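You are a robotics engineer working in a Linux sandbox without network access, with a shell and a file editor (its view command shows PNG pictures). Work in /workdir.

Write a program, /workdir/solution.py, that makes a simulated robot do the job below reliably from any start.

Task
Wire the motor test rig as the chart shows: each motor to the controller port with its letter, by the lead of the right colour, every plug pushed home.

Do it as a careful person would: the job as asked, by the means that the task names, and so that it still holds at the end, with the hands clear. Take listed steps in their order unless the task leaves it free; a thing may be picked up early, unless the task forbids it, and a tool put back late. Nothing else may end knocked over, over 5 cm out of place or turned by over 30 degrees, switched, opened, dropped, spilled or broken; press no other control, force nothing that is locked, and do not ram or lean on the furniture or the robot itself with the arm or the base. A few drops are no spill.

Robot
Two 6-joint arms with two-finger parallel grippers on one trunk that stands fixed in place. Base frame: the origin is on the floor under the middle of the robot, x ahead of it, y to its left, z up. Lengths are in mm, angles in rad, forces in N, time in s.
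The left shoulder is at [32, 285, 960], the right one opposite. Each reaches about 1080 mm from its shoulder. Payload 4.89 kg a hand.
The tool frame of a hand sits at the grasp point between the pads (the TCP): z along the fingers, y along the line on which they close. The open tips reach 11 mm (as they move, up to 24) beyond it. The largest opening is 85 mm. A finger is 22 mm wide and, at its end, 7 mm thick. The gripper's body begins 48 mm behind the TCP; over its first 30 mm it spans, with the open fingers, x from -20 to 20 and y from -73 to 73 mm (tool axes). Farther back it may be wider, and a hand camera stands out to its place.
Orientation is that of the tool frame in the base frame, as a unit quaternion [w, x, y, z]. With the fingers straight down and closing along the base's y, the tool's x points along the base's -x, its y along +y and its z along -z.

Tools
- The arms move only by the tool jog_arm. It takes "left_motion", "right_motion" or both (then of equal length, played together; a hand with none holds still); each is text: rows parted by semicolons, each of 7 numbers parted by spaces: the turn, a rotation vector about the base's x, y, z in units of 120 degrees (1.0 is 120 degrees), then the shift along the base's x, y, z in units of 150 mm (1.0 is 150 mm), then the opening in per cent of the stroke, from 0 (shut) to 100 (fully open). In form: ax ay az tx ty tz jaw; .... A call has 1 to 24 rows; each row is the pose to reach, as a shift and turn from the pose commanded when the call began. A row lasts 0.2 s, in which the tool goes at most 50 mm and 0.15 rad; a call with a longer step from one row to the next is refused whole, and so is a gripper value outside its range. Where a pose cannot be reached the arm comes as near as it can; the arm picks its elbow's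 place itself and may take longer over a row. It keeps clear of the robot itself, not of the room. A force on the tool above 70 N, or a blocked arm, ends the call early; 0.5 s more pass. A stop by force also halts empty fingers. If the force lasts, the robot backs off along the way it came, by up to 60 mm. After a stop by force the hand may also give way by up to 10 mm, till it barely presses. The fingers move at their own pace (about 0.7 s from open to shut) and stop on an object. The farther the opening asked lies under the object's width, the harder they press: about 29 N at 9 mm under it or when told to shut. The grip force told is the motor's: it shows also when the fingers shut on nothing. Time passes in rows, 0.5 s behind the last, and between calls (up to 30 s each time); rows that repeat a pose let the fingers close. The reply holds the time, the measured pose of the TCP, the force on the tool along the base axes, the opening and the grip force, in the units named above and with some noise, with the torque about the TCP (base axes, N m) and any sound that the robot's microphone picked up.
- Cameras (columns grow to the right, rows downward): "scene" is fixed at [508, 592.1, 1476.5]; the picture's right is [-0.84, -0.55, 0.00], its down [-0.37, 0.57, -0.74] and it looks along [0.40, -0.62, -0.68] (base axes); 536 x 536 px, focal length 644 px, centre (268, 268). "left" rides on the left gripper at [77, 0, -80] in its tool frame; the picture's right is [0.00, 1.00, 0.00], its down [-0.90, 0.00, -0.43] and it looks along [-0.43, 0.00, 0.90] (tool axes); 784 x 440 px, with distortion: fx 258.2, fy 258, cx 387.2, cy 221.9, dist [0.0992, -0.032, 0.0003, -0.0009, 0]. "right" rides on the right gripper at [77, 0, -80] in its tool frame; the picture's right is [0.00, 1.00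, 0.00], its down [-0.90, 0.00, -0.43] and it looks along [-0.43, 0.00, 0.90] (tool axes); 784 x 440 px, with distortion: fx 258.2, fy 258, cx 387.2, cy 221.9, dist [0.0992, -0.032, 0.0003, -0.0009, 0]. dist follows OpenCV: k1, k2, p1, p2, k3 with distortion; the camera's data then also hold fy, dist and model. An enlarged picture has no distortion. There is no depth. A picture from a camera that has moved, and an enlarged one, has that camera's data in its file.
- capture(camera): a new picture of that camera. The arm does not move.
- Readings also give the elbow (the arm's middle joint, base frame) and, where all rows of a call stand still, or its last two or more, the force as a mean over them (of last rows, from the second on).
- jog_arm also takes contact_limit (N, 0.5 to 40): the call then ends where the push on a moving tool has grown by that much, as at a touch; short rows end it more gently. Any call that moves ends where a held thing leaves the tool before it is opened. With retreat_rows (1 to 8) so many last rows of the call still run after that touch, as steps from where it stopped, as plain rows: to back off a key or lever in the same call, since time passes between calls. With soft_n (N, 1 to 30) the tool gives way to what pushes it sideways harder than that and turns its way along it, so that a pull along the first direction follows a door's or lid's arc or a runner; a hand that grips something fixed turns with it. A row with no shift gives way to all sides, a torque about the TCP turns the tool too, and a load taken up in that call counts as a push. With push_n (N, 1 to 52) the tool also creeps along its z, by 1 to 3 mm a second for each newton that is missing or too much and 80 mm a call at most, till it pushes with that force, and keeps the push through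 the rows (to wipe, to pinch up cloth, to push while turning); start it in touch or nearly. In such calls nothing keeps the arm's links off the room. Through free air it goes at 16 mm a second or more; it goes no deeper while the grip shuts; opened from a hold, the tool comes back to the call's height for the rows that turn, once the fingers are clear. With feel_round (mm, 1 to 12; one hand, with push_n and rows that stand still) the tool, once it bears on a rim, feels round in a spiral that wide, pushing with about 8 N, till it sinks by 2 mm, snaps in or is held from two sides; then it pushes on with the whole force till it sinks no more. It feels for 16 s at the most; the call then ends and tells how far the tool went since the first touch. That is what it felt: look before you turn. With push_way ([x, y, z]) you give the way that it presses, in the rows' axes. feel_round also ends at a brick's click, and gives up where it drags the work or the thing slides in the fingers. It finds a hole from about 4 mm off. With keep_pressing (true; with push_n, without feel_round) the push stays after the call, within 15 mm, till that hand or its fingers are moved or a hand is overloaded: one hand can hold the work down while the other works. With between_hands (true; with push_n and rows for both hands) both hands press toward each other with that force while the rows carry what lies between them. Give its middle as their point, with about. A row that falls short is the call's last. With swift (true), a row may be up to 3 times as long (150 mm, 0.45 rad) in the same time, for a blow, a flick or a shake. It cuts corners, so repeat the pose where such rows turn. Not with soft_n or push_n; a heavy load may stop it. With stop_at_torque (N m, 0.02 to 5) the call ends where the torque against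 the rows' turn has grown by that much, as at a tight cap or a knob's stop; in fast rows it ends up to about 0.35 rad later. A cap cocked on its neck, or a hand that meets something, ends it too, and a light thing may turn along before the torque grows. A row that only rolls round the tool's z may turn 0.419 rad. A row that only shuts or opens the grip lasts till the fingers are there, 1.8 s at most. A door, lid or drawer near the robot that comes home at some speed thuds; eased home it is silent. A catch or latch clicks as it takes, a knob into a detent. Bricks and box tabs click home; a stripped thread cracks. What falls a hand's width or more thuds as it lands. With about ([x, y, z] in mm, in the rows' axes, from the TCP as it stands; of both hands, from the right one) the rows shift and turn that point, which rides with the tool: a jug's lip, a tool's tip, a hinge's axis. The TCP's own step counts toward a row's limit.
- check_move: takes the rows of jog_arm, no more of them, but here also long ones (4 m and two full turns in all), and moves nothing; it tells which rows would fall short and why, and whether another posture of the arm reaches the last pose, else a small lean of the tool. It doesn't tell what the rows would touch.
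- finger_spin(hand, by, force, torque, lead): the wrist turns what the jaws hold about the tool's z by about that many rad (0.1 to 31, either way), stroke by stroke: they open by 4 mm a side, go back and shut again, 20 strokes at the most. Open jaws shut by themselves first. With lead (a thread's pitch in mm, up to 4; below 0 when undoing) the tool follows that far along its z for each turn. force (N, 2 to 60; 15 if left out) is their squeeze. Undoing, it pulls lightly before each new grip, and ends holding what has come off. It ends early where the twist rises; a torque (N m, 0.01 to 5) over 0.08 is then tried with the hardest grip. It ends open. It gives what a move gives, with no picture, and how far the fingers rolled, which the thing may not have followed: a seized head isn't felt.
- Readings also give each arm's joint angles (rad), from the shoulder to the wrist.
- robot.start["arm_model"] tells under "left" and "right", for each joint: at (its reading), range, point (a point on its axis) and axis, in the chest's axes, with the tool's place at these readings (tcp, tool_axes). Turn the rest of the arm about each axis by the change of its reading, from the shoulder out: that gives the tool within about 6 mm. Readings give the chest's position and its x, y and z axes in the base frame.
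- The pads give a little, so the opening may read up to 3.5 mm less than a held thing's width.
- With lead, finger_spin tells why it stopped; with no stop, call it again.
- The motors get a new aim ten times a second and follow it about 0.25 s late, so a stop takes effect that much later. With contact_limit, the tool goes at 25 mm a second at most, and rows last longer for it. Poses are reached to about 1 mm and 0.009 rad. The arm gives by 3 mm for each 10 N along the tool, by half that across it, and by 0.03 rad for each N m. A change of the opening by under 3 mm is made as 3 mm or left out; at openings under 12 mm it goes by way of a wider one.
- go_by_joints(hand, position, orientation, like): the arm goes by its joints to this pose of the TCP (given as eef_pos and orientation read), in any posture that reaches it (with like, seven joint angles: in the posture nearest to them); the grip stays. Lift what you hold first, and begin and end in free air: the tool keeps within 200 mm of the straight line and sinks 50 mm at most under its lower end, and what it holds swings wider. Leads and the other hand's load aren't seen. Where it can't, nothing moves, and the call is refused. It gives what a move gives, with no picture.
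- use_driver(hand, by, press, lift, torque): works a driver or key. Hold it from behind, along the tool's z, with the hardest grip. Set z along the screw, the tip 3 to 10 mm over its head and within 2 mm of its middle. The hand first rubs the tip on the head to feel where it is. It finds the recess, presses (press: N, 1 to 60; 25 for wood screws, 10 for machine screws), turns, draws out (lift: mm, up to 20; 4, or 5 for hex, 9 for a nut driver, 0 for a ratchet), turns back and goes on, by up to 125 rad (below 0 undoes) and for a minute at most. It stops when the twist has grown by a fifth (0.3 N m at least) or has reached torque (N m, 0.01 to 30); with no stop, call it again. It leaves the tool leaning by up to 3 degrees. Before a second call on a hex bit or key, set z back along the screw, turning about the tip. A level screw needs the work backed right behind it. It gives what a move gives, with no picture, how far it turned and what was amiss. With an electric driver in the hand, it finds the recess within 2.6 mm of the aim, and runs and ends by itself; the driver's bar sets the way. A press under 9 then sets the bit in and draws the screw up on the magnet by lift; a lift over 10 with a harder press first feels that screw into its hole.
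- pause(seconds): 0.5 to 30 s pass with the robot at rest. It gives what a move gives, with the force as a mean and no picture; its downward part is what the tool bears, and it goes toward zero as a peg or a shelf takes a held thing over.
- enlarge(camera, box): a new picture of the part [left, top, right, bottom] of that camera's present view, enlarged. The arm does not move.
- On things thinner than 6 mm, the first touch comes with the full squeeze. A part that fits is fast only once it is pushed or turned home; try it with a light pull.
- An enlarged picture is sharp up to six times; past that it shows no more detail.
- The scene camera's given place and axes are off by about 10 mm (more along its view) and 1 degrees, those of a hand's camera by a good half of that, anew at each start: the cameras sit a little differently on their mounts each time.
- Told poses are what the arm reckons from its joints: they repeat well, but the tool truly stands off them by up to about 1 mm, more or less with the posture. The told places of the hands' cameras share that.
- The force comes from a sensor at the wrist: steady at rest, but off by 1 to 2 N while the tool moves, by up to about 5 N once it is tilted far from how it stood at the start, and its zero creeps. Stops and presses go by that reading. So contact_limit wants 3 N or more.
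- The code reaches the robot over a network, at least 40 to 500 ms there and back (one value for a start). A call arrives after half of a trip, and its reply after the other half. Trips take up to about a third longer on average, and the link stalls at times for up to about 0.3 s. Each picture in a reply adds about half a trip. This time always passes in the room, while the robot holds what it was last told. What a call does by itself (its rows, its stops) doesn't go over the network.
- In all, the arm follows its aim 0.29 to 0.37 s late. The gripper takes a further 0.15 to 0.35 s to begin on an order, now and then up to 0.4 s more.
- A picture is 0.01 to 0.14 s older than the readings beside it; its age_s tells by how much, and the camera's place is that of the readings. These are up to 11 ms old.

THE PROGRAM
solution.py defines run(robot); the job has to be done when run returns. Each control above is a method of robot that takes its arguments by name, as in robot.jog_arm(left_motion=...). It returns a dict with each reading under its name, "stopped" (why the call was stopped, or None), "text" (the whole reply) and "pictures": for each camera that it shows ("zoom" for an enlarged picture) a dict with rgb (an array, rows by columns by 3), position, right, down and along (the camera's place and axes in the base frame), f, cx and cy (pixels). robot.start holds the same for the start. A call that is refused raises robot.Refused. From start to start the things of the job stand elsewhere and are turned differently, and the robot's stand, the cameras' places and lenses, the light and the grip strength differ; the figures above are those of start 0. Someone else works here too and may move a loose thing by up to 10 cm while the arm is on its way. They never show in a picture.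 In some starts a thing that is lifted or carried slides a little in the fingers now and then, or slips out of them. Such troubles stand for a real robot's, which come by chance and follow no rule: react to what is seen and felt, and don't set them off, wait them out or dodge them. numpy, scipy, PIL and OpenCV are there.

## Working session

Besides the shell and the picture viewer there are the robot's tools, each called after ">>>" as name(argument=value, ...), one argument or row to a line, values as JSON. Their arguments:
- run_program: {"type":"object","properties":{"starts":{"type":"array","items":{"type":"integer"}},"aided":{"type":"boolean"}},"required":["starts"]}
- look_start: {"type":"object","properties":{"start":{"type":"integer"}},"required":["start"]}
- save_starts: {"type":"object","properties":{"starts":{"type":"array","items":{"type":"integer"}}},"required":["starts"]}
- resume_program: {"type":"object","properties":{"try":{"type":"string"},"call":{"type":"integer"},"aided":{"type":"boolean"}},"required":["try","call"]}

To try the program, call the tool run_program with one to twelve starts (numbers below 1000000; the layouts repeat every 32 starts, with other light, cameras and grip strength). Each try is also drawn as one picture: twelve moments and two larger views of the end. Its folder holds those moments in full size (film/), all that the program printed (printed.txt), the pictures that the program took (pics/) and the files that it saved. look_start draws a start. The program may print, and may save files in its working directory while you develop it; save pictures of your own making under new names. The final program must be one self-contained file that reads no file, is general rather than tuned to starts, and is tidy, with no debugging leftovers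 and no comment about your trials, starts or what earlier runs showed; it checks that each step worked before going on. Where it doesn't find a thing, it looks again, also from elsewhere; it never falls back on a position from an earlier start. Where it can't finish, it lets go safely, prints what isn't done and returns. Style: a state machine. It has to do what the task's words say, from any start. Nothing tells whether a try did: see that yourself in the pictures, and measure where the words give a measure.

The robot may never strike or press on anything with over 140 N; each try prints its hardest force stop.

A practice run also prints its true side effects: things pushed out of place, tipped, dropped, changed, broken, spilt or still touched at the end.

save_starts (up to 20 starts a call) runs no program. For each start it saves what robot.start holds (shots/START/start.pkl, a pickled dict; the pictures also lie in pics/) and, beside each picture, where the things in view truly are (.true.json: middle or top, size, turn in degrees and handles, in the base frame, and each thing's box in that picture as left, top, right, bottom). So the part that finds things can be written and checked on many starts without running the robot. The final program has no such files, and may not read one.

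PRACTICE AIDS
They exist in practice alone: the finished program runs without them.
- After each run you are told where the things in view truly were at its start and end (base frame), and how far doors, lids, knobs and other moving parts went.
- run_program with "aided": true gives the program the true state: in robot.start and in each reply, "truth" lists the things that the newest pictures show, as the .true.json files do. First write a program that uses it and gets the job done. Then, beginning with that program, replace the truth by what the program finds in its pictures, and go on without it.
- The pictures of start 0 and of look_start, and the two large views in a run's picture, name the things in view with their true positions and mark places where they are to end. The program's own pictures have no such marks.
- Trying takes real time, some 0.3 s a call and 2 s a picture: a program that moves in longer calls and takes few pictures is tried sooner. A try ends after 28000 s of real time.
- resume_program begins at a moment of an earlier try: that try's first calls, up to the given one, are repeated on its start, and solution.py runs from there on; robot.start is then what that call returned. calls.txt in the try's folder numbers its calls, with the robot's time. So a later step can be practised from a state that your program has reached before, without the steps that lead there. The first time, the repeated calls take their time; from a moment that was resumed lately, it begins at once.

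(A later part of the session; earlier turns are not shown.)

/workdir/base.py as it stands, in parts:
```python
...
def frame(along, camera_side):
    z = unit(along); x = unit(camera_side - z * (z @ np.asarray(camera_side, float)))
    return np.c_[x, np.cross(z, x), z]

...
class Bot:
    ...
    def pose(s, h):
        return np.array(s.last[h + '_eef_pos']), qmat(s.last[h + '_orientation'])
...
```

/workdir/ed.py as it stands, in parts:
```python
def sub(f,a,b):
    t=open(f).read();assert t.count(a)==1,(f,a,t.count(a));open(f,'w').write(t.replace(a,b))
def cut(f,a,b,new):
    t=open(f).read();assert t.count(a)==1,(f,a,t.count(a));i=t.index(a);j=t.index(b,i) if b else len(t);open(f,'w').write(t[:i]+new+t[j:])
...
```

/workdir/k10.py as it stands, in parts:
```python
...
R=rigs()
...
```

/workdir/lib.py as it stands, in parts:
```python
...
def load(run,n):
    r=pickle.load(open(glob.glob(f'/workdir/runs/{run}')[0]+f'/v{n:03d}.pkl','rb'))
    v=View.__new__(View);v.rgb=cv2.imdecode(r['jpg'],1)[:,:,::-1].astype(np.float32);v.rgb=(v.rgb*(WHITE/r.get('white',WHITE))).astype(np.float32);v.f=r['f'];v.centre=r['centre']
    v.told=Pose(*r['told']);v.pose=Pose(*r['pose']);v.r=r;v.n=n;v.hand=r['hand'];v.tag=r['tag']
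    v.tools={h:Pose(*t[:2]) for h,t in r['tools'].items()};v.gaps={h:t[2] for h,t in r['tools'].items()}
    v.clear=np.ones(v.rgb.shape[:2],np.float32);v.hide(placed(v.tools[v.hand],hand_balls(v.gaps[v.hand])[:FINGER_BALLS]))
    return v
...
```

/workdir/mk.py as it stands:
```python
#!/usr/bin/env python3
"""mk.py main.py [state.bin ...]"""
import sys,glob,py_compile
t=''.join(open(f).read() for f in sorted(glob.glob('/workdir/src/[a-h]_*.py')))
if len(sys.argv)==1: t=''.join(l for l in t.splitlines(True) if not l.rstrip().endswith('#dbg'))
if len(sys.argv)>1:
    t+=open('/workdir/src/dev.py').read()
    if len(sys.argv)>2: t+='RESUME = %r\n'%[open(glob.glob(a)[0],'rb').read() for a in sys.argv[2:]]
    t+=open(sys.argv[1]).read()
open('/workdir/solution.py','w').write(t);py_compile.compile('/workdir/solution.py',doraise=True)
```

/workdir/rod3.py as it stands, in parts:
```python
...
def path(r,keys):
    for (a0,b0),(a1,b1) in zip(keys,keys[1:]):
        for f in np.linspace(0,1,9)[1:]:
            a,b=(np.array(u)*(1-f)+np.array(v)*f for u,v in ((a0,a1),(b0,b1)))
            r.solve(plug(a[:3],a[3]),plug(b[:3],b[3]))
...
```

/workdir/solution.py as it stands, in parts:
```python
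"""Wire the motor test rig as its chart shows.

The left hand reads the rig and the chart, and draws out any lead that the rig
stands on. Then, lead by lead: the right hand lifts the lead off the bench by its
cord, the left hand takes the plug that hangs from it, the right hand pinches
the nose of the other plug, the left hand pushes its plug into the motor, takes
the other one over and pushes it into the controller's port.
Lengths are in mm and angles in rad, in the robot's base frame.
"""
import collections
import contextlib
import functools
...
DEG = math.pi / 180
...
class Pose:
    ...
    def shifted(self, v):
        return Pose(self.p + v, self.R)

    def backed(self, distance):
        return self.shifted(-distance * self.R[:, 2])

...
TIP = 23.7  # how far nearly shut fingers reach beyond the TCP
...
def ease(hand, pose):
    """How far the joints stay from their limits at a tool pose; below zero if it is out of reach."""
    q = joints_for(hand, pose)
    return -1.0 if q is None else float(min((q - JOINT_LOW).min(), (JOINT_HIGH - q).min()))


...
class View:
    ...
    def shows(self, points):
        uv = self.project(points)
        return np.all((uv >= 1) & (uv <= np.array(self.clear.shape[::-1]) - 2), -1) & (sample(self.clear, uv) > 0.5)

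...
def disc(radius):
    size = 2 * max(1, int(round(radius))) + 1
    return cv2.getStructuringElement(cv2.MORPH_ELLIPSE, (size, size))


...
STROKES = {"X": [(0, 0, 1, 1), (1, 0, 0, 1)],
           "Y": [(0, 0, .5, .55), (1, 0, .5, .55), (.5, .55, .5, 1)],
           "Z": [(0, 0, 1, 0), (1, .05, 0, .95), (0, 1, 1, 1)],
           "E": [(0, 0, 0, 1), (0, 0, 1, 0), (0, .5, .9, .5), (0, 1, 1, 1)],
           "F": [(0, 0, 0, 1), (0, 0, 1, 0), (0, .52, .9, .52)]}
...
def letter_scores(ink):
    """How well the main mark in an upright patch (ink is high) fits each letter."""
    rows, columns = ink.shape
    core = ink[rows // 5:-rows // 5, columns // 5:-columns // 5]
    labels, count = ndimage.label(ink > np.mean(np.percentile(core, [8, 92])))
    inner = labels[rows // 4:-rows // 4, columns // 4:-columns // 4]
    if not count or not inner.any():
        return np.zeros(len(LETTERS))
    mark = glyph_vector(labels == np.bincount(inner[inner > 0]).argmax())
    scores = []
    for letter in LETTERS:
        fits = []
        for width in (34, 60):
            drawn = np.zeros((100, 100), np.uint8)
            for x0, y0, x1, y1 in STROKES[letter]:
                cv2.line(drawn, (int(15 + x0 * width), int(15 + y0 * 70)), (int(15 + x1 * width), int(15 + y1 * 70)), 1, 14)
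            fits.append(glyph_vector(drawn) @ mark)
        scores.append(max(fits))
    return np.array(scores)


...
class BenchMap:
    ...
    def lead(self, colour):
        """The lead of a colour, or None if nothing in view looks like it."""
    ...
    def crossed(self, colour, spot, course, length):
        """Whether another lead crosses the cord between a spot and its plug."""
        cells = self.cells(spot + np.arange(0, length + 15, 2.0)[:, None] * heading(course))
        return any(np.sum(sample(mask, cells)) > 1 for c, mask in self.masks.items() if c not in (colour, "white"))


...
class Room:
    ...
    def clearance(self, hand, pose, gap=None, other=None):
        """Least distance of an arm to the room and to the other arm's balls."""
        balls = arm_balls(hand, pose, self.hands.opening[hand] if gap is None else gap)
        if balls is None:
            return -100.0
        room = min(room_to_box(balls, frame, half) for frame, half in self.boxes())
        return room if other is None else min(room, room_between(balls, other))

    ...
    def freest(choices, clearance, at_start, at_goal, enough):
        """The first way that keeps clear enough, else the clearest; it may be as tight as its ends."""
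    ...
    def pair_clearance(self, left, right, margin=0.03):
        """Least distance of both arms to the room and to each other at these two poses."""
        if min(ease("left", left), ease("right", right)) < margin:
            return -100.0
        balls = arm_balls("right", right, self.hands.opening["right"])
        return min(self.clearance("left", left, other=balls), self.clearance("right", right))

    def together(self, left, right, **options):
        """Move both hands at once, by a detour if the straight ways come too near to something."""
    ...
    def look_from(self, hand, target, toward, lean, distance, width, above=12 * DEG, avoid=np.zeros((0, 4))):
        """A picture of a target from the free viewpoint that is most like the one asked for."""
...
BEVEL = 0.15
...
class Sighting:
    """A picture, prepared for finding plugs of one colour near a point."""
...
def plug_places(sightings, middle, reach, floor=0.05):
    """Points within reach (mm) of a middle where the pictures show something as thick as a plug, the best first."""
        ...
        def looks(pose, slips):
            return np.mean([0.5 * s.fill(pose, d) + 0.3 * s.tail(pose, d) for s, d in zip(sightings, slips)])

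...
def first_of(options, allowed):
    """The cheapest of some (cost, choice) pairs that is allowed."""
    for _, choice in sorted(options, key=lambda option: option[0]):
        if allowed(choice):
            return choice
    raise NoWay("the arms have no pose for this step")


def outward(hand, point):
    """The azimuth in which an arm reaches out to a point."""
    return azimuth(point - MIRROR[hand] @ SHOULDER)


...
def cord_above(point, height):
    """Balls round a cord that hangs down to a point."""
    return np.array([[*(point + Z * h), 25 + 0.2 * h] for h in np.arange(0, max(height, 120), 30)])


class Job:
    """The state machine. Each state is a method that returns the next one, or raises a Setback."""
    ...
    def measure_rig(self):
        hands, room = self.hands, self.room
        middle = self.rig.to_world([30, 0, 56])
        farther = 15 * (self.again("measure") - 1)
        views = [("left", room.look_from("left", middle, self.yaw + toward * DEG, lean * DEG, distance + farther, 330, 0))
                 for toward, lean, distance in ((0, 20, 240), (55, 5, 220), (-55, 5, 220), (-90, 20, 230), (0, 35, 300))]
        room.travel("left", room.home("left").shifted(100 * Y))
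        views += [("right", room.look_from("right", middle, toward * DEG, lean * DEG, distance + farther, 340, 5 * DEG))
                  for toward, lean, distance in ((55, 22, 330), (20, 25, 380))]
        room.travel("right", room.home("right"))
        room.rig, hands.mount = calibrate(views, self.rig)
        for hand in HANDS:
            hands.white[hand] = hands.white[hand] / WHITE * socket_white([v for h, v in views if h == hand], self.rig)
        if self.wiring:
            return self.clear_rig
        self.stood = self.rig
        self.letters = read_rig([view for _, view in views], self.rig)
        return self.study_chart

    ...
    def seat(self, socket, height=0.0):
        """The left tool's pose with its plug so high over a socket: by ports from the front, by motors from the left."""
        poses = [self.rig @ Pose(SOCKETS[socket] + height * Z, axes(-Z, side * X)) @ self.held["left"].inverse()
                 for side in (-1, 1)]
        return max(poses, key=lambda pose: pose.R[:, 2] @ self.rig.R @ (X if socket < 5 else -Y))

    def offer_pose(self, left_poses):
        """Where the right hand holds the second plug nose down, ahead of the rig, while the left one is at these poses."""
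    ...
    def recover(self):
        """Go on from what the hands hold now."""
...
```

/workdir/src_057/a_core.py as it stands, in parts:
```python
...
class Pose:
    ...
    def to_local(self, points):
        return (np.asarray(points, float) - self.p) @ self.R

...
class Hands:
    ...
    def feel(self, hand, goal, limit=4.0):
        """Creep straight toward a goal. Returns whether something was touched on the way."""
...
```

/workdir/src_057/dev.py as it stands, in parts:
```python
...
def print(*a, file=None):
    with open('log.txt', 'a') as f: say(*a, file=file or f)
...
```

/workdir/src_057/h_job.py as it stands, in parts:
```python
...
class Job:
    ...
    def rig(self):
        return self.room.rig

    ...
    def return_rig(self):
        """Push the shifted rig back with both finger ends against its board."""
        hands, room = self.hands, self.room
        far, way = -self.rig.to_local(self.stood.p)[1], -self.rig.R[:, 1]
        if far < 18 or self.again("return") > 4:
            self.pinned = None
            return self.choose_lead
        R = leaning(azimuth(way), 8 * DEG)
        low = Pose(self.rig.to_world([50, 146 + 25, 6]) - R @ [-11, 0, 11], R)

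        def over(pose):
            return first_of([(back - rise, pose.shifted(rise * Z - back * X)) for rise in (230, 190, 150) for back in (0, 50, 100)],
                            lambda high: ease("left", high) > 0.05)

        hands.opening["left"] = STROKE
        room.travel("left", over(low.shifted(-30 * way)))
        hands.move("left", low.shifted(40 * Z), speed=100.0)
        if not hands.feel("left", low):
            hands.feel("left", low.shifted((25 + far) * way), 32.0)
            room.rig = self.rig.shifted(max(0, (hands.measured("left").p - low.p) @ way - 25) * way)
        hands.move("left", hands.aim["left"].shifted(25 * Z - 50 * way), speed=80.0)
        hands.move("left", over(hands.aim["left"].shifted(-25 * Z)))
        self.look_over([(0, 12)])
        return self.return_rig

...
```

```bash
cd /workdir && cat src/e_room.py src/f_plug.py; cat ed.py
```

```text
# ---------------------------------------------------------------- keeping clear

class Room:
    """What the arms must keep clear of: the bench, the rig, the chart and each other."""

    def __init__(self, hands):
        self.hands, self.rig, self.chart = hands, None, None

    def boxes(self):
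        rig = self.rig
        out = [(rig @ Pose(middle, np.eye(3)), half) for middle, half in RIG_BOXES]
        out.append((Pose(rig.p - 400 * Z, np.eye(3)), (700, 1500, 400)))
        if self.chart is None:
            out.append((Pose(rig.p + [350, -80, 170], np.eye(3)), (150, 260, 170)))
        else:
            out.append((self.chart @ CHART_SHEET[0], CHART_SHEET[1]))
            out.append((Pose(np.r_[self.chart.p[:2] + [60, 0], rig.p[2] + 40], np.eye(3)), (110, 212, 40)))
        return out

    def clearance(self, hand, pose, gap=None, other=None):
        """Least distance of an arm to the room and to the other arm's balls."""
        balls = arm_balls(hand, pose, self.hands.opening[hand] if gap is None else gap)
        if balls is None:
            return -100.0
        room = min(room_to_box(balls, frame, half) for frame, half in self.boxes())
        return room if other is None else min(room, room_between(balls, other))

    def other_arm(self, hand):
        other = OTHER[hand]
        return arm_balls(other, self.hands.aim[other], self.hands.opening[other], self.hands.joints(other))

    def ways(self, hand, stops):
        """Poses along a hand's way through some stops, or None if one of these is out of reach."""
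        joints = [self.hands.joints(hand)] + [joints_for(hand, stop) for stop in stops]
        if any(q is None for q in joints):
            return None
        legs = [route(hand, *leg) for leg in zip([self.hands.aim[hand], *stops], stops, joints)]
        return [leg(s) for leg in legs for s in np.linspace(0, 1, 11)[1:]]

    @staticmethod
    def freest(choices, clearance, at_start, at_goal, enough):
        """The first way that keeps clear enough, else the clearest; it may be as tight as its ends."""
        enough = min(enough, at_goal - 3, max(at_start - 3, 2.0))
        best, most = None, min(0.0, max(at_start - 1, -40.0), max(at_goal - 1, -12.0))
        for choice in choices:
            clear = clearance(choice)
            if clear > most:
                best, most = choice, clear
            if best is not None and most >= enough:
                break
        if best is None:
            raise NoWay("there is no free way")
        return best

    def travel(self, hand, goal, avoid=np.zeros((0, 4)), **options):
        """Move one hand to a goal, by a detour if the straight way comes too near to something."""
        start, other = self.hands.aim[hand], np.vstack([self.other_arm(hand), avoid])
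        middle = start.toward(goal, 0.5)
        aside = Y if hand == "left" else -Y
        detours = [[], [goal.backed(70)], [start.backed(70)], [start.backed(70), goal.backed(70)]]
        detours += [[middle.shifted(v)] for v in (100 * Z, -120 * X, 100 * Z - 120 * X, 150 * aside - 80 * X)]
        detours += [[start.shifted(v), goal.shifted(v)] for v in (100 * Z - 60 * X, -150 * X)]
        detours += [[start.backed(70), self.home(hand), goal.backed(70)], [self.home(hand)]]

        def least(poses):
            return min(self.clearance(hand, pose, other=other) for pose in poses) if poses else -100.0

        for stop in self.freest(detours, lambda stops: least(self.ways(hand, stops + [goal])),
                                least([start]), least([goal]), 25.0):
            self.hands.move(hand, stop, speed=options.get("speed", 220.0))
        self.hands.move(hand, goal, **options)

    def pair_clearance(self, left, right, margin=0.03):
        """Least distance of both arms to the room and to each other at these two poses."""
        if min(ease("left", left), ease("right", right)) < margin:
            return -100.0
        balls = arm_balls("right", right, self.hands.opening["right"])
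        return min(self.clearance("left", left, other=balls), self.clearance("right", right))

    def together(self, left, right, **options):
        """Move both hands at once, by a detour if the straight ways come too near to something."""
        start = [self.hands.aim[hand] for hand in HANDS]
        middle = [a.toward(b, 0.5) for a, b in zip(start, (left, right))]
        shifts = [(-60 * X,) * 2, (50 * Z - 50 * X,) * 2, (-40 * X, -40 * X - 50 * Y), (-130 * X,) * 2,
                  (50 * Y - 60 * Z, 0 * X), (80 * Y - 80 * Z, 20 * Z)]
        detours = [[]] + [[[pose.shifted(v) for pose, v in zip(middle, pair)]] for pair in shifts]

        def least(detour):
            ways = [self.ways(hand, list(stops)) for hand, stops in zip(HANDS, zip(*detour, (left, right)))]
            return min(self.pair_clearance(*pair, 0.0) for pair in zip(*ways)) if all(ways) else -100.0

        for stop in self.freest(detours, least, self.pair_clearance(*start, 0.0), self.pair_clearance(left, right), 15.0):
            self.hands.go(*stop, **options)
        self.hands.go(left, right, **options)

    def home(self, hand):
        if hand == "left":
            return Pose([self.rig.p[0] - 200, 400, self.rig.p[2] + 290], leaning(0, 20 * DEG))
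        return Pose([self.rig.p[0] - 200, -300, self.rig.p[2] + 290], leaning(0.2, 20 * DEG))

    def make_way(self, hand):
        """Take an empty hand well out of the other one's way."""
        self.travel(hand, self.home(hand).shifted(MIRROR[hand] @ [-60, -240, 60]))

    def look_from(self, hand, target, toward, lean, distance, width, above=12 * DEG, avoid=np.zeros((0, 4))):
        """A picture of a target from the free viewpoint that is most like the one asked for."""
        other = np.vstack([self.other_arm(hand), avoid])
        changes = itertools.product((0, 8, -8, 16, -16, 24, 34), (0, 12, -12, 25, -25, 40, -40), (0, 30, 70, 130))
        for tilt, swing, back in sorted(changes, key=lambda c: abs(c[0]) + abs(c[1]) + 0.3 * c[2]):
            pose = viewpoint(target, toward + swing * DEG, lean + tilt * DEG, distance + back, above)
            if ease(hand, pose) > 0.06 and self.clearance(hand, pose, other=other) > 25:
                self.travel(hand, pose, avoid, rest=2)
                return self.hands.look(hand, target, width)
        raise NoWay(f"the {hand} camera has no free viewpoint")


# ---------------------------------------------------------------- plugs

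# Plug frame: in the middle of the body's front face, z along the blade, x across the broad faces' width.
PLUG_WIDE, PLUG_THIN, PLUG_BODY, BLADE = 15.0, 10.0, 17.0, 7.0
PLUG_PARTS = [(np.array([0, 0, -PLUG_BODY / 2]), np.array([PLUG_WIDE, PLUG_THIN, PLUG_BODY]) / 2),
              (np.array([0, 0, BLADE / 2]), np.array([11.8, 4.8, BLADE]) / 2),
              (np.array([0, 0, -PLUG_BODY - 12]), np.array([2.6, 2.6, 12]))]
PINCH = 4.5  # so much of the body's front end is between the right fingers
BEVEL = 0.15
PLUG_MIDDLE = PLUG_PARTS[0][0]
FLIP = Pose(np.zeros(3), turn(Z * math.pi))  # a plug looks the same from behind


def plug_edges():
    """Points on the edges of body and blade, with each edge's direction, its two faces' normals and its part."""
    rows = []
    for part, (middle, half) in enumerate(PLUG_PARTS[:2]):
        for along in range(3):
            first, second = np.eye(3)[(along + 1) % 3], np.eye(3)[(along + 2) % 3]
            for a, b in itertools.product((first, -first), (second, -second)):
                if part == 0 or (a + b)[2] >= 0:
                    rows += [(middle + (a + b) * (half - BEVEL) + t * np.eye(3)[along], np.eye(3)[along], a, b, [part] * 3)
                             for t in np.linspace(1.2 - half[along], half[along] - 1.2, int(half[along] * 1.2) + 1)]
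    points, directions, first, second, part = np.array(rows).transpose(1, 0, 2)
    return points, directions, first, second, part[:, 0]


PLUG_EDGES = plug_edges()


def finger_boxes(tool, gap):
    """Frames and half sizes of a hand's two finger ends, with a little to spare."""
    return [(tool @ Pose([0, side * (gap / 2 + 4), TIP - 24], np.eye(3)), np.array([12.2, 3.7, 25.2])) for side in (-1, 1)]


def visible_edges(view, plug, fingers=(), with_blade=False):
    """The plug's edge points in view, their outward normals in the picture, and which are on its outline."""
    points, directions, first, second, part = PLUG_EDGES
    sight = plug.to_local(view.pose.p) - points
    sight /= np.linalg.norm(sight, axis=1, keepdims=True)
    facing = np.column_stack([np.sum(first * sight, 1), np.sum(second * sight, 1)])
    outline = facing.min(1) < 0
    shown = np.where(outline, facing.max(1) > 0, facing.min(1) > 0.15)
    start = points + (BEVEL + 0.05) * (first + second)
    for frame, half in fingers:
        enter, leave = crossing(frame.to_local(plug.to_world(start)), sight @ plug.R.T @ frame.R, half)
        shown &= (enter > leave) | (leave < 0)
    for n, (middle, half) in enumerate(PLUG_PARTS):
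        enter, leave = crossing(start - middle, sight, half)
        shown &= (enter > leave) | (leave < 0) & (n < 2)
        outline &= (enter > leave) | (part == n) if with_blade else part == 0
    world = plug.to_world(points)
    shown &= view.shows(world)
    pixels = view.project(world[shown])
    along = view.project(plug.to_world(points + directions)[shown]) - pixels
    normals = along[:, ::-1] * [1, -1] / (np.linalg.norm(along, axis=1, keepdims=True) + 1e-9)
    outward = view.project(plug.to_world(points + first + second)[shown]) - pixels
    normals *= np.where(np.sum(normals * outward, 1, keepdims=True) < 0, -1, 1)
    return world[shown], pixels, normals, outline[shown]


class Sighting:
    """A picture, prepared for finding plugs of one colour near a point."""

    def __init__(self, view, colour, near, fingers=()):
        self.view, self.scale, self.fingers = view, view.scale(near), fingers
        self.map, self.with_blade = lead_map(view.rgb, colour, self.scale), colour == "white"
        self.tones = np.sqrt(blur(view.rgb, max(0.5, 0.12 * self.scale)) / WHITE + 0.01)
        thick = cv2.erode(blur(self.map, 0.7 * self.scale), disc(2.8 * self.scale))
        self.solid = blur(thick, 1.5 * self.scale) * view.clear

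    def edge_offsets(self, plug, slip, reach, fine):
        """How far (mm) the picture's edges lie from the plug's, and how clear they are."""
        world, pixels, normals, outline = visible_edges(self.view, plug, self.fingers, self.with_blade)
        if not fine:
            world, pixels, normals, outline = world[outline], pixels[outline], normals[outline], outline[outline]
        step, side = (0.125, 3) if fine else (0.5, 3)
        steps = np.arange(-round(reach / step) - side, round(reach / step) + side + 1) * step
        if not len(world):
            return world, normals, np.zeros(0), np.zeros(0)
        lines = pixels[:, None] + (slip + normals[:, None] * steps[:, None]) * self.scale

        def fall(profile):
            count = len(steps) - 2 * side
            return sum(profile[:, side - k:][:, :count] - profile[:, side + k:][:, :count]
                       for k in range(1, side + 1)) / side

        if fine:
            contrast = np.linalg.norm(fall(sample(self.tones, lines)), axis=2)
            strength = contrast / (contrast.max(1, keepdims=True) + 0.03)
        else:
            strength = np.maximum(fall(sample(self.map, lines)), 0)
        offsets = steps[side:-side]
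        strength = strength * np.exp(-0.5 * (offsets / reach) ** 2)
        best = strength.argmax(1)
        peak = np.maximum(strength - 0.7 * strength.max(1, keepdims=True), 0)
        peak *= np.abs(np.arange(len(offsets)) - best[:, None]) <= side
        return world, normals, peak @ offsets / (peak.sum(1) + 1e-9), strength.max(1)

    def fill(self, plug, slip=0.0):
        """How well the colour fills the plug's body and stops at its outline (0..1)."""
        _, pixels, normals, outline = visible_edges(self.view, plug, self.fingers, self.with_blade)
        if outline.sum() < 6:
            return 0.0
        inside, outside = (sample(self.map, pixels[outline] + self.scale * (slip + d * normals[outline]))
                           for d in (-1.2, 1.5))
        return float(np.mean(inside) - np.mean(outside))

    def tail(self, plug, slip=0.0):
        """How well the colour shows where the cord leaves the plug (0..1)."""
        pixels = self.view.project(plug.to_world([(0, 0, -PLUG_BODY - d) for d in (4, 8, 12, 16)]))
        return float(np.mean(sample(self.map, pixels + self.scale * slip)))


# A plug's pose; by how much (mm) each picture shows it aside of that; the share of its edges found in each.
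Fit = collections.namedtuple("Fit", "plug slips agreement")


def fit_plug(sightings, plug, reaches, fine, firmness=(0.02,) * 6, slips=()):
    """Move a plug pose until its edges lie on the pictures'; firmness holds it to where it began.

    Each picture may slip a little as a whole, so that a swing or a camera's error does not twist the result.
    """
    start, count = plug, len(sightings)
    slips = np.vstack([np.reshape(slips, (-1, 2)), np.zeros((count - len(slips), 2))])
    firmness = np.r_[firmness, np.full(2 * count, 0.4 if count > 1 else 1e3)]
    for reach in reaches:
        middle, rows, offsets, weights = plug.to_world(PLUG_MIDDLE), [], [], []
        for n, sighting in enumerate(sightings):
            world, normals, offset, strength = sighting.edge_offsets(plug, slips[n], reach, fine)
            camera = sighting.view.pose
            v = camera.to_local(world)
            push = np.column_stack([normals, -np.sum(normals * v[:, :2], 1) / v[:, 2]]) @ camera.R.T
            push *= (sighting.view.f / sighting.scale / v[:, 2])[:, None]
            rows.append(np.hstack([push @ plug.R, np.cross(world - middle, push) @ plug.R / 10,
                                   np.kron(np.eye(count)[n], normals)]))
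            offsets.append(offset)
            weights.append(strength ** 2)
        ends = np.cumsum([len(offset) for offset in offsets])
        rows, offsets, weights = np.vstack(rows), np.concatenate(offsets), np.concatenate(weights)
        drift = np.r_[(middle - start.to_world(PLUG_MIDDLE)) @ plug.R, 10 * turn_between(start.R, plug.R) @ plug.R,
                      slips.ravel()]
        change = np.zeros(len(drift))
        for tolerance in (reach, reach / 2, reach / 4, reach / 4):
            trust = weights / (1 + ((offsets - rows @ change) / tolerance) ** 2)
            change = np.linalg.solve(rows.T * trust @ rows + np.diag(firmness + 0.03),
                                     rows.T * trust @ offsets - firmness * drift)
        plug = plug.turned(plug.R @ change[3:6] / 10, middle).shifted(plug.R @ change[:3])
        slips += change[6:].reshape(-1, 2)
        found = np.split(np.sqrt(weights) * (np.abs(offsets - rows @ change) < 0.3), ends[:-1])
    return Fit(plug, slips, np.array([part.sum() / max(len(part), 1) for part in found]))


def polish(sightings, fit, reaches=(1.0, 0.7, 0.7, 0.5)):
    """The best of several fits that begin a little turned about the plug's axis."""
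    fits = [fit_plug(sightings, fit.plug @ Pose(np.zeros(3), turn(Z * spin * DEG)), reaches, True, slips=fit.slips)
            for spin in (0, -4, 4, -9, 9)]
    return max(fits, key=lambda fit: fit.agreement.mean())


def plug_places(sightings, middle, reach, floor=0.05):
    """Points within reach (mm) of a middle where the pictures show something as thick as a plug, the best first."""
    steps = np.arange(-reach, reach + 1, max(3.0, reach / 50))
    grid = middle + np.stack(np.meshgrid(steps, steps, steps, indexing="ij"), -1)
    score = np.prod([floor + s.view.sample(grid, s.solid) * s.view.shows(grid) for s in sightings], 0)
    peaks = (score == ndimage.maximum_filter(score, 7)) & (score > (floor + 0.2) ** len(sightings))
    score *= 1 - 0.25 * np.linalg.norm(grid - middle, axis=-1) / reach
    return grid[peaks][np.argsort(-score[peaks])]


def find_plug(sightings, expected, reach, askew):
    """The best fit for a plug within reach (mm) of the expected one and tilted by up to askew from it; its score."""
    window = sheet(np.zeros(2), np.array([1, 0]), np.array([0, 1]), 17, 17, 1.0).reshape(-1, 2) + 0.5
    tilts = [np.zeros(3)] + [angle * way for angle in np.arange(0.5, askew + 0.1, 0.5)
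                             for way in RING[::1 if math.sin(angle) > 0.7 else 2]]
    turns = [expected.R @ turn(tilt) @ turn(Z * spin) for tilt in tilts for spin in np.arange(4) * math.pi / 4]
    best = (0.0, None)
    for place in plug_places(sightings, expected.to_world(PLUG_MIDDLE), reach)[:6]:
        masses = [sample(s.solid, s.view.project(place) + window * s.scale) ** 2 + 1e-6 for s in sightings]
        slips = [mass @ window / mass.sum() for mass in masses]
        poses = [Pose(place - R @ (PLUG_MIDDLE + d * Z), R) for R in turns for d in (0, 3)]

        def looks(pose, slips):
            return np.mean([0.5 * s.fill(pose, d) + 0.3 * s.tail(pose, d) for s, d in zip(sightings, slips)])

        for pose in sorted(poses, key=lambda p: -looks(p, slips))[:10 if askew < 1 else 24]:
            fit = fit_plug(sightings, pose, (5, 3, 2, 2), False, slips=slips)
            for plug in (fit.plug, fit.plug.backed(3)):
                fine = fit_plug(sightings, plug, (1.5, 1.0, 0.7), True, slips=fit.slips)
                merit = fine.agreement.mean() + looks(fine.plug, fine.slips) - 0.03 * max(0, np.abs(fine.slips).max() - 2)
                best = max(best, (merit, fine), key=lambda pair: pair[0])
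    merit, fit = best
    if fit is not None:
        plug = fit.plug if fit.plug.R[:, 0] @ expected.R[:, 0] > 0 else fit.plug @ FLIP
        fit = polish(sightings, fit._replace(plug=plug))
    return fit, merit


def slide(sighting, plug, across):
    """How far a plug has slid along its axis between fingers that close in a direction across it."""
    firmness = np.r_[np.where(np.abs(across @ plug.R[:, :2]) > 0.7, 0.02, 3.0), 0.02, 50, 50, 50]
    fits = [fit_plug([sighting], plug.backed(-far), (1.0, 0.7, 0.5), True, firmness) for far in np.arange(-6, 10, 1.5)]
    slides = [plug.to_local(fit.plug.p)[2] for fit in fits]
    return slides[np.argmax([fit.agreement[0] + 0.5 * sighting.fill(fit.plug) - 0.015 * abs(far)
                             for fit, far in zip(fits, slides)])]


def cord_behind(sightings, plug, length):
    """The point of the cord that far behind a plug, and the cord's direction there toward the plug."""
    along = np.arange(6, length + 12, 2.0)[:, None]
    bends = sheet(np.zeros(3), X, Y, 1.7, 1.7, 0.03).reshape(-1, 1, 3) / length
    bends = bends[np.linalg.norm(bends[:, 0], axis=1) < 0.85 / length]
    angle = 2 * np.linalg.norm(bends, axis=2, keepdims=True) * along + 1e-6
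    aside = 2 * bends * along ** 2 * (1 - np.cos(angle)) / angle ** 2
    arcs = plug.to_world(aside - Z * (PLUG_BODY + along * np.sin(angle) / angle))
    best = arcs[np.prod([s.view.sample(arcs, blur(s.map, 1.5 * s.scale)) for s in sightings], 0).sum(1).argmax()]
    at = np.abs(along[:, 0] - length).argmin()
    return best[at], unit(best[at - 1] - best[at + 1])


def squared(plug, across):
    """A plug turned so that the faces nearest to being square to a direction are so exactly."""
    shares = across @ plug.R
    axis = np.abs(shares).argmax()
    return plug.turned(cross(plug.R[:, axis] * np.sign(shares[axis]), across), plug.to_world(PLUG_MIDDLE))


def nose_grip(slant):
    """The tool pose in the plug's frame that pinches the narrow faces' front end, from the side and a little above."""
    R = axes(math.sin(slant) * Z - math.cos(slant) * Y, Z)
    return Pose(-PINCH * Z - R @ [-11, 0, TIP - 9], R)


def plug_grip(slant, side, short=3.0):
    """The tool pose in the plug's frame: slanted from the plug's axis toward one side, the camera by the blade.

    The fingers' foremost corners stay short of the body's front face by so many mm.
    """
    R = axes(math.cos(slant) * Z - math.sin(slant) * side, Z)
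    return Pose(-short * Z - R @ [11, 0, TIP], R)
def sub(f,a,b):
    t=open(f).read();assert t.count(a)==1,(f,a,t.count(a));open(f,'w').write(t.replace(a,b))
def cut(f,a,b,new):
    t=open(f).read();assert t.count(a)==1,(f,a,t.count(a));i=t.index(a);j=t.index(b,i) if b else len(t);open(f,'w').write(t[:i]+new+t[j:])
A,B,C,D,E,F,H=['/workdir/src/'+n+'.py' for n in 'a_core b_rig c_chart d_leads e_room f_plug h_job'.split()]
```

```bash
cd /workdir && ls runs/057* | head -20; for s in 111 101 67; do f=$(ls -d runs/057*/*$s* | head -1); echo == $f; grep -E "^(rig|look over|carry|pinned|>>)" $f/printed.txt | grep -E "^(rig|look over|carry|pinned)" | cut -c1-150; done
```

```text
runs/057_start101:
calls.txt
film
film.png
log.txt
moves.txt
peek_170_plug_port.jpg
peek_253_plug_port.jpg
peek_336_plug_port.jpg
peek_346_return_rig.jpg
peek_356_return_rig.jpg
peek_357_return_rig.jpg
peek_441_plug_port.jpg
peek_524_plug_port.jpg
pics
printed.txt
solution.py
state_000_find_rig.bin
state_002_measure_rig.bin
state_018_study_chart.bin
== runs/057_start101/v111.pkl
== runs/057_start101/v101.pkl
== runs/057_start101/state_267_take_first.bingrep: runs/057_start101/v111.pkl/printed.txt: Not a directory
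grep: runs/057_start101/v101.pkl/printed.txt: Not a directory
grep: runs/057_start101/state_267_take_first.bin/printed.txt: Not a directory
```

```bash
cd /workdir && for s in 111 101 67; do f=runs/057_start$s; echo == $f; grep -E "^(rig|look over|carry|pinned)" $f/printed.txt | cut -c1-150; done
```

```text
== runs/057_start111
== runs/057_start101
== runs/057_start67
```

```bash
cd /workdir && head -c 1200 runs/057_start111/printed.txt; echo; for s in 111 101 67; do f=runs/057_start$s; echo == $f; grep -E "(rig \[|look over|carry |pinned )" $f/log.txt | cut -c1-150; done
```

```text
filled 10 todo [] real 1732

== runs/057_start111
pinned [(np.float64(148.6), 'red'), (np.float64(101.0), 'red')]
carry (True, 140)
carry (True, 157)
carry (True, 163)
carry (True, 183)
carry (True, 207)
carry (True, 235)
carry (True, 235)
carry (True, 234)
carry (False, 236)
pinned []
rig [-0.12  0.1   0.  ] -0.03754526643702237 [9]
rig [ 0.3  -0.06  0.  ] 0.017597283233523813 [0 1 2 3 4 5 8 9]
rig [-0.44  0.15  0.  ] 0.05499189449572938 [4 8]
rig [ 0.35 -0.19  0.  ] -0.0029532779350421113 [0 1 2 3 4 5 7 9]
rig [-0.46 -0.06  0.  ] 0.05473994263974335 [2 3 4 7 8]
rig [0.39 0.05 0.  ] 0.01744063719205634 [0 1 2 3 5 8]
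look over [0 1 2 3 4 5 6 7 8 9] {np.int64(2), np.int64(4), np.int64(5), np.int64(6)} [-27.76   5.41  -1.29]
rig [-0.44 -0.05  0.  ] 0.01699831441466997 [0 1 2 3 4 6 7]
rig [0.41 0.07 0.  ] -0.13900808656436967 [1 2 3 4 7]
rig [-0.57 -0.05  0.  ] 0.15135842339611444 [0 1 2 3 5 6]
rig [ 0.09 -0.1   0.  ] 0.06936288777393476 [0 1 2 3 5 9]
look over [0 1 3 4 5 7 8 9] set() [-28.22   5.3   -1.29]
look over [0 1 3 5 6 7 8 9] set() [-27.58   4.72  -1.29]
look over [0 1 2 4 5 6 7 8 9] set() [-29.7    5.59  -1.29]
== runs/057_start101
pinned [(np.float64(41.2), 'red'), (np.float64(2.1000000000000014), 'red')]
carry (True, -13)
carry (True, 6)
carry (True, -2)
carry (True, 18)
carry (True, 39)
carry (True, 92)
carry (True, 142)
carry (True, 174)
carry (True, 194)
carry (True, 221)
carry (False, 221)
pinned []
rig [-0.3   0.37  0.  ] -0.0663603837070274 [9]
rig [-0.01 -0.42  0.  ] 0.07129276063479922 [0 1 2 3 4 5 8 9]
rig [0.01 0.36 0.  ] 0.08700969509368799 [4 8]
rig [-0.07 -0.28  0.  ] -0.2637019781782721 [0 1 2 3 4 5 7 9]
rig [0.13 0.14 0.  ] 0.13988438360359132 [2 3 4 7 8]
rig [-0.22 -0.16  0.  ] 0.1977381572249496 [0 1 2 3 5 7 8]
look over [0 1 3 4 5 6 7 8 9] {np.int64(4), np.int64(5), np.int64(6)} [-19.4   54.09  -0.71]
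look over [0 1 3 4 5 6 7 8 9] {np.int64(4), np.int64(5), np.int64(6)} [-18.33   5.9   -0.71]
rig [-0.26  0.61  0.  ] 0.001119353174040123 [0 1 2 3 4 6 7]
rig [-0.59 -0.31  0.  ] -0.06825359856183504 [1 2 3 4 7]
rig [0.7  0.45 0.  ] 0.05446575921050073 [0 1 2 3 5 6]
rig [ 0.44 -0.56  0.  ] -0.07943654164038771 [0 1 2 3 5 9]
look over [0 1 3 4 5 6 7 8] set() [-18.17   7.09  -0.71]
look over [0 1 2 3 5 7 8] set() [-17.46   5.61  -0.71]
look over [0 1 2 3 4 5 7 9] set() [-17.67   7.07  -0.71]
== runs/057_start67
pinned [(np.float64(233.7), 'red')]
carry (False, 247)
pinned []
rig [-0.33 -0.65  0.  ] -0.2578351350574636 [9]
rig [0.75 0.51 0.  ] 0.2562928325053366 [0 1 2 3 4 5 6 8 9]
rig [-1.37 -0.74  0.  ] 0.05561365010640896 [3 4 8 9]
rig [0.61 0.89 0.  ] -0.07530399072878316 [1 2 3 4 5 7 9]
rig [-0.47 -0.92  0.  ] 0.13279032648838346 [1 2 3 4 7 8]
rig [1.27 0.97 0.  ] -0.10803244976850883 [0 1 2 3 5 7]
rig [-1.07 -1.49  0.  ] 0.02309110744074739 [0 1 2 3 6 7]
rig [-0.02  0.97  0.  ] 0.2027826656229386 [1 3 4 7]
rig [ 0.18 -1.16  0.  ] -0.24419600846580067 [0 1 3 4 5]
rig [-0.32  1.24  0.  ] 0.2922422309304162 [0 1 2 3 5 9]
look over [0 1 2 3 5 8 9] set() [-1.46 11.94 -1.02]
look over [0 1 2 3 4 5 7 8] set() [ 0.2  10.97 -1.02]
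look over [0 1 2 3 5 7 8 9] set() [-1.96 13.1  -1.02]
```

```bash
cd /workdir && awk 'length>120 && !/#dbg$/ {print FILENAME":"FNR": "$0}' src/[a-h]_*.py; cat src/main.py; python3 - <<'E'
import json,glob
import numpy as np
seen={}
for f in sorted(glob.glob('shots/*/pics/*scene*.true.json')+glob.glob('shots/*/*scene*.true.json')):
    s=int(f.split('/')[1]); d=json.load(open(f))
    things=d if isinstance(d,list) else d.get('things',d)
    for t in things:
        if 'rig' in str(t.get('name','')): seen[s]=t
print(len(seen))
for s in sorted(seen)[:40]: print(s,{k:v for k,v in seen[s].items() if k in('middle','turn','turn_deg','top')})
E
```

```text
src/a_core.py:463:         half = np.clip(width / 2 * lens["f"] / max(v[2], 1.0), columns / 12, columns / 2) * np.array([1, rows / columns])
src/c_chart.py:39:                 cv2.line(drawn, (int(15 + x0 * width), int(15 + y0 * 70)), (int(15 + x1 * width), int(15 + y1 * 70)), 1, 14)
src/d_leads.py:85:         joined = own | cv2.dilate(others, disc(2)) & cv2.morphologyEx(cv2.dilate(own, disc(2)), cv2.MORPH_CLOSE, disc(9))
src/d_leads.py:128:         """How much leads are in the way of fingers set down round a point: under them, or more than one between them."""
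src/e_room.py:94:         for stop in self.freest(detours, least, self.pair_clearance(*start, 0.0), self.pair_clearance(left, right), 15.0):
src/f_plug.py:24:                     rows += [(middle + (a + b) * (half - BEVEL) + t * np.eye(3)[along], np.eye(3)[along], a, b, [part] * 3)
src/f_plug.py:35:     return [(tool @ Pose([0, side * (gap / 2 + 4), TIP - 24], np.eye(3)), np.array([12.2, 3.7, 25.2])) for side in (-1, 1)]
src/f_plug.py:192:                 merit = fine.agreement.mean() + looks(fine.plug, fine.slips) - 0.03 * max(0, np.abs(fine.slips).max() - 2)
src/h_job.py:88:         views = [("left", room.look_from("left", middle, self.yaw + toward * DEG, lean * DEG, distance + farther, 330, 0))
src/h_job.py:89:                  for toward, lean, distance in ((0, 20, 240), (55, 5, 220), (-55, 5, 220), (-90, 20, 230), (0, 35, 300))]
src/h_job.py:122:         view = self.room.look_from(hand, centre, 0.6 * outward(hand, centre), 4 * DEG, distance, 1.8 * distance, 14 * DEG)
src/h_job.py:135:                 self.crossing = [c for c, lead in leads.items() if cKDTree(lead.spots).query(self.lead.spots)[0].min() < 7]
src/h_job.py:166:             ahead, behind = (bench.crossed(self.colour, spot, *way) for way in ((course, length), (course + math.pi, 25)))
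src/h_job.py:381:         views = [self.room.look_from("left", middle, toward * DEG, lean * DEG, 370, 640, 8 * DEG, cord_above(middle, 260))
src/h_job.py:549:         """The left tool's pose with its plug so high over a socket: by ports from the front, by motors from the left."""
src/h_job.py:555:         """Where the right hand holds the second plug nose down, ahead of the rig, while the left one is at these poses."""
src/h_job.py:569:                     and all(ease("left", p) > 0.08 and room.clearance("left", p, 30) > 10 for p in (take, take.backed(50))))
src/h_job.py:666:         room.together(high, self.offer_pose([(high, 50), (self.seat(motor, 25), 0)]).shifted(50 * Z), speed=120.0, rest=2)
src/h_job.py:717:             return first_of([(back - rise, pose.shifted(rise * Z - back * X)) for rise in (230, 190, 150) for back in (0, 50, 100)],
src/h_job.py:794:         places = [place for place in plug_places([Sighting(view, self.colour, middle) for view in views], middle, 220, 0.25)

PEEK += ['plug_port', 'fetch_lead', 'return_rig']
def run(robot):
    import traceback
    job, state = begin(robot)
    n = 0
    while state is not None:
        try:
            state = steps(job, state)
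        except (Setback, robot.Refused, ValueError, LookupError, cv2.error) as e:
            tb = [f.name for f in traceback.extract_tb(e.__traceback__) if f.name not in ('g', '_dplay')][2:]
            print('SETBACK', job.colour, tb, repr(e)); say('SB', CALLS[0], job.colour, '>'.join(tb[:3]), str(e)[:60] if isinstance(e, Setback) else repr(e))
            peek(job, 'fail'); n += 1
            state = job.recover if n < 12 else job.stop if n == 12 else None
    say('filled', len(job.filled), 'todo', job.todo, 'real', round(time.time() - _T0))
31
0 {}
1 {}
2 {}
3 {}
4 {}
5 {}
6 {}
7 {}
8 {}
9 {}
10 {}
11 {}
12 {}
13 {}
14 {}
15 {}
16 {}
17 {}
18 {}
19 {}
20 {}
21 {}
22 {}
24 {}
25 {}
26 {}
27 {}
28 {}
29 {}
30 {}
31 {}
```

```bash
cd /workdir && cat > /tmp/e1.py <<'E'
import sys; sys.path.insert(0,'/workdir')
from ed import *
cut(A,'"""Wire the motor test rig','import collections','''"""Wire the motor test rig as its chart shows.

The hand cameras find the rig and read its letters and the chart. If the rig stands on a lead, the left hand
sets the rig aside, and pushes it back once that lead is wired. Lead by lead: the right hand lifts the lead off
the bench by its cord, the left hand takes the plug that hangs from it, the right hand pinches the nose of the
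other plug, the left hand pushes its plug into the motor till it snaps, takes the other one over and pushes it
into the controller's port. Job is the state machine; a step that fails its check leads to Job.recover.

Lengths are in mm and angles in rad, in the robot's base frame.
"""
''')
sub(A,'''        half = np.clip(width / 2 * lens["f"] / max(v[2], 1.0), columns / 12, columns / 2) * np.array([1, rows / columns])
''','''        reach = np.clip(width / 2 * lens["f"] / max(v[2], 1.0), columns / 12, columns / 2)
        half = reach * np.array([1, rows / columns])
''')
sub(C,'''            for x0, y0, x1, y1 in STROKES[letter]:
                cv2.line(drawn, (int(15 + x0 * width), int(15 + y0 * 70)), (int(15 + x1 * width), int(15 + y1 * 70)), 1, 14)
''','''            for stroke in STROKES[letter]:
                ends = [(int(15 + x * width), int(15 + y * 70)) for x, y in (stroke[:2], stroke[2:])]
                cv2.line(drawn, *ends, 1, 14)
''')
sub(D,'''        joined = own | cv2.dilate(others, disc(2)) & cv2.morphologyEx(cv2.dilate(own, disc(2)), cv2.MORPH_CLOSE, disc(9))
''','''        bridged = cv2.morphologyEx(cv2.dilate(own, disc(2)), cv2.MORPH_CLOSE, disc(9))
        joined = own | cv2.dilate(others, disc(2)) & bridged
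''')
sub(D,'''"""How much leads are in the way of fingers set down round a point: under them, or more than one between them."""''',
 '''"""How much leads hinder fingers set down round a point: under them, or more than one between them."""''')
sub(E,'''        for stop in self.freest(detours, least, self.pair_clearance(*start, 0.0), self.pair_clearance(left, right), 15.0):
''','''        at_start, at_goal = self.pair_clearance(*start, 0.0), self.pair_clearance(left, right)
        for stop in self.freest(detours, least, at_start, at_goal, 15.0):
''')
sub(F,'''            first, second = np.eye(3)[(along + 1) % 3], np.eye(3)[(along + 2) % 3]
''','''            way, first, second = np.roll(np.eye(3), -along, axis=0)
''')
sub(F,'''(half - BEVEL) + t * np.eye(3)[along], np.eye(3)[along], a, b, [part] * 3)''','''(half - BEVEL) + t * way, way, a, b, [part] * 3)''')
sub(F,'''    return [(tool @ Pose([0, side * (gap / 2 + 4), TIP - 24], np.eye(3)), np.array([12.2, 3.7, 25.2])) for side in (-1, 1)]
''','''    half = np.array([12.2, 3.7, 25.2])
    return [(tool @ Pose([0, side * (gap / 2 + 4), TIP - 24], np.eye(3)), half) for side in (-1, 1)]
''')
sub(F,'''                merit = fine.agreement.mean() + looks(fine.plug, fine.slips) - 0.03 * max(0, np.abs(fine.slips).max() - 2)
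''','''                slipped = max(0, np.abs(fine.slips).max() - 2)
                merit = fine.agreement.mean() + looks(fine.plug, fine.slips) - 0.03 * slipped
''')
sub(H,'''        views = [("left", room.look_from("left", middle, self.yaw + toward * DEG, lean * DEG, distance + farther, 330, 0))
                 for toward, lean, distance in ((0, 20, 240), (55, 5, 220), (-55, 5, 220), (-90, 20, 230), (0, 35, 300))]
''','''        views = [("left", room.look_from("left", middle, self.yaw + toward * DEG, lean * DEG, far + farther, 330, 0))
                 for toward, lean, far in ((0, 20, 240), (55, 5, 220), (-55, 5, 220), (-90, 20, 230), (0, 35, 300))]
''')
sub(H,'''lean * DEG, distance + farther, 340, 5 * DEG))
                  for toward, lean, distance in ((55''','''lean * DEG, far + farther, 340, 5 * DEG))
                  for toward, lean, far in ((55''')
sub(H,'''        view = self.room.look_from(hand, centre, 0.6 * outward(hand, centre), 4 * DEG, distance, 1.8 * distance, 14 * DEG)
''','''        toward = 0.6 * outward(hand, centre)
        view = self.room.look_from(hand, centre, toward, 4 * DEG, distance, 1.8 * distance, 14 * DEG)
''')
sub(H,'''                self.crossing = [c for c, lead in leads.items() if cKDTree(lead.spots).query(self.lead.spots)[0].min() < 7]
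''','''                own = cKDTree(self.lead.spots)
                self.crossing = [c for c, lead in leads.items() if own.query(lead.spots)[0].min() < 7]
''')
sub(H,'''            ahead, behind = (bench.crossed(self.colour, spot, *way) for way in ((course, length), (course + math.pi, 25)))
''','''            ahead = bench.crossed(self.colour, spot, course, length)
            behind = bench.crossed(self.colour, spot, course + math.pi, 25)
''')
sub(H,'''        views = [self.room.look_from("left", middle, toward * DEG, lean * DEG, 370, 640, 8 * DEG, cord_above(middle, 260))
''','''        cord = cord_above(middle, 260)
        views = [self.room.look_from("left", middle, toward * DEG, lean * DEG, 370, 640, 8 * DEG, cord)
''')
sub(H,'''"""The left tool's pose with its plug so high over a socket: by ports from the front, by motors from the left."""''',
 '''"""The left tool's pose with its plug so high over a socket: a port from the front, a motor from the left."""''')
sub(H,'''"""Where the right hand holds the second plug nose down, ahead of the rig, while the left one is at these poses."""''',
 '''"""Where the right hand holds the second plug nose down before the rig, with the left one at these poses."""''')
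sub(H,'''                    and all(ease("left", p) > 0.08 and room.clearance("left", p, 30) > 10 for p in (take, take.backed(50))))
''','''                    and all(ease("left", p) > 0.08 and room.clearance("left", p, 30) > 10
                            for p in (take, take.backed(50))))
''')
sub(H,'''        room.together(high, self.offer_pose([(high, 50), (self.seat(motor, 25), 0)]).shifted(50 * Z), speed=120.0, rest=2)
''','''        offer = self.offer_pose([(high, 50), (self.seat(motor, 25), 0)])
        room.together(high, offer.shifted(50 * Z), speed=120.0, rest=2)
''')
sub(H,'''            return first_of([(back - rise, pose.shifted(rise * Z - back * X)) for rise in (230, 190, 150) for back in (0, 50, 100)],
                            lambda high: ease("left", high) > 0.05)
''','''            options = [(back - rise, pose.shifted(rise * Z - back * X))
                       for rise in (230, 190, 150) for back in (0, 50, 100)]
            return first_of(options, lambda high: ease("left", high) > 0.05)
''')
sub(H,'''        places = [place for place in plug_places([Sighting(view, self.colour, middle) for view in views], middle, 220, 0.25)
''','''        sightings = [Sighting(view, self.colour, middle) for view in views]
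        places = [place for place in plug_places(sightings, middle, 220, 0.25)
''')
E
python3 /tmp/e1.py; awk 'length>120 && !/#dbg$/ {print FILENAME":"FNR": "$0}' src/[a-h]_*.py; ./mk.py && python3 -c "
import solution as s, numpy as np, importlib.util,sys
sp=importlib.util.spec_from_file_location('o','runs/057_start101/solution.py');o=importlib.util.module_from_spec(sp);sp.loader.exec_module(o)
print([np.allclose(a,b) for a,b in zip(s.PLUG_EDGES,o.PLUG_EDGES)])
ink=np.random.rand(40,40).astype(np.float32);ink[10:30,15:25]+=2
print(s.letter_scores(ink)-o.letter_scores(ink))
"; python3 -m pyflakes solution.py 2>&1 | head; python3 - <<'E'
import json,glob
f=sorted(glob.glob('/workdir/shots/1/**/*.true.json',recursive=True)); print(f); print(open(f[0]).read()[:700])
E
```

```text
[True, True, True, True, True]
[0. 0. 0. 0. 0.]
python3.13: No module named pyflakes
['/workdir/shots/1/pics/000_left.true.json', '/workdir/shots/1/pics/000_right.true.json', '/workdir/shots/1/pics/000_scene.true.json']
{"time_s": 0.0, "things": [{"name": "red lead", "centre": [800.0, 34.0, 752.0], "corners": [[876.0, 17.0, 755.0], [746.0, 69.0, 752.0], [738.0, 47.0, 752.0], [862.0, -14.0, 755.0]], "top_z": 755.0, "box": [264, 195, 300, 265]}, {"name": "red plug", "centre": [890.0, 11.0, 755.0], "size": [10.0, 15.0, 25.0], "yaw": -150.0, "tilt": 90, "foot_top_z": [750.0, 760.0]}, {"name": "red plug", "centre": [876.0, -20.0, 755.0], "size": [10.0, 15.0, 25.0], "yaw": -37.0, "tilt": 90, "foot_top_z": [750.0, 760.0], "box": [257, 264, 271, 277]}, {"name": "green lead", "centre": [860.0, -54.0, 752.0], "corners": [[938.0, -61.0, 755.0], [934.0, -27.0, 755.0], [793.0, -50.0, 752.0], [800.0, -78.0, 752.0]], "top
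```

```bash
cd /workdir && python3 - <<'E'
import json,glob
for s in range(32):
    fs=glob.glob(f'shots/{s}/pics/000_scene.true.json')
    if not fs: continue
    d=json.load(open(fs[0]))
    r=[t for t in d['things'] if 'rig' in t['name'] or 'board' in t['name']]
    if s==0: print([t['name'] for t in d['things']])
    print(s,[(t.get('centre'),t.get('yaw')) for t in r][:1],end=' | ')
E
```

```text
['red lead', 'red plug', 'red plug', 'green lead', 'green plug', 'green plug', 'blue lead', 'blue plug', 'blue plug', 'yellow lead', 'yellow plug', 'yellow plug', 'white lead', 'white plug', 'white plug', 'motor test rig']
0 [([799.0, 178.0, 784.0], -82.0)] | 1 [([824.0, 196.0, 784.0], -100.0)] | 2 [([706.0, 215.0, 783.0], -91.0)] | 3 [([810.0, 187.0, 783.0], -85.0)] | 4 [([791.0, 292.0, 783.0], -86.0)] | 5 [([854.0, 232.0, 784.0], -98.0)] | 6 [([811.0, 161.0, 783.0], -98.0)] | 7 [([896.0, 327.0, 784.0], -94.0)] | 8 [([715.0, 235.0, 784.0], -80.0)] | 9 [([844.0, 262.0, 783.0], -90.0)] | 10 [([786.0, 212.0, 783.0], -93.0)] | 11 [([868.0, 272.0, 783.0], -90.0)] | 12 [([830.0, 272.0, 783.0], -102.0)] | 13 [([878.0, 337.0, 783.0], -86.0)] | 14 [([763.0, 243.0, 784.0], -78.0)] | 15 [([805.0, 152.0, 784.0], -104.0)] | 16 [([737.0, 233.0, 783.0], -90.0)] | 17 [([719.0, 218.0, 783.0], -106.0)] | 18 [([826.0, 279.0, 783.0], -100.0)] | 19 [([865.0, 257.0, 783.0], -97.0)] | 20 [([870.0, 262.0, 783.0], -80.0)] | 21 [([806.0, 359.0, 783.0], -77.0)] | 22 [([807.0, 320.0, 783.0], -89.0)] | 23 [] | 24 [([721.0, 301.0, 783.0], -96.0)] | 25 [([823.0, 315.0, 783.0], -88.0)] | 26 [([811.0, 296.0, 783.0], -86.0)] | 27 [([817.0, 346.0, 783.0], -74.0)] | 28 [([768.0, 200.0, 784.0], -93.0)] | 29 [([851.0, 177.0, 783.0], -89.0)] | 30 [([856.0, 192.0, 783.0], -96.0)] | 31 [([811.0, 171.0, 783.0], -80.0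)] | 
```

```bash
cd /workdir && cat > /tmp/e2.py <<'E'
import sys; sys.path.insert(0,'/workdir')
from ed import *
sub(H,'''        far, way = -self.rig.to_local(self.stood.p)[1], -self.rig.R[:, 1]
''','''        place, way = self.rig.to_local(self.stood.p), -self.rig.R[:, 1]
        far = -place[1]
''')
sub(H,'''            hands.feel("left", low.shifted((25 + far) * way), 32.0)
''','''            # A push that slants more would turn the rig.
            slant = np.clip(place[0], -0.15 * far, 0.15 * far) * self.rig.R[:, 0]
            hands.feel("left", low.shifted((25 + far) * way + slant), 32.0)
''')
E
python3 /tmp/e2.py && ./mk.py src/main.py && echo ok
```

```text
ok
```

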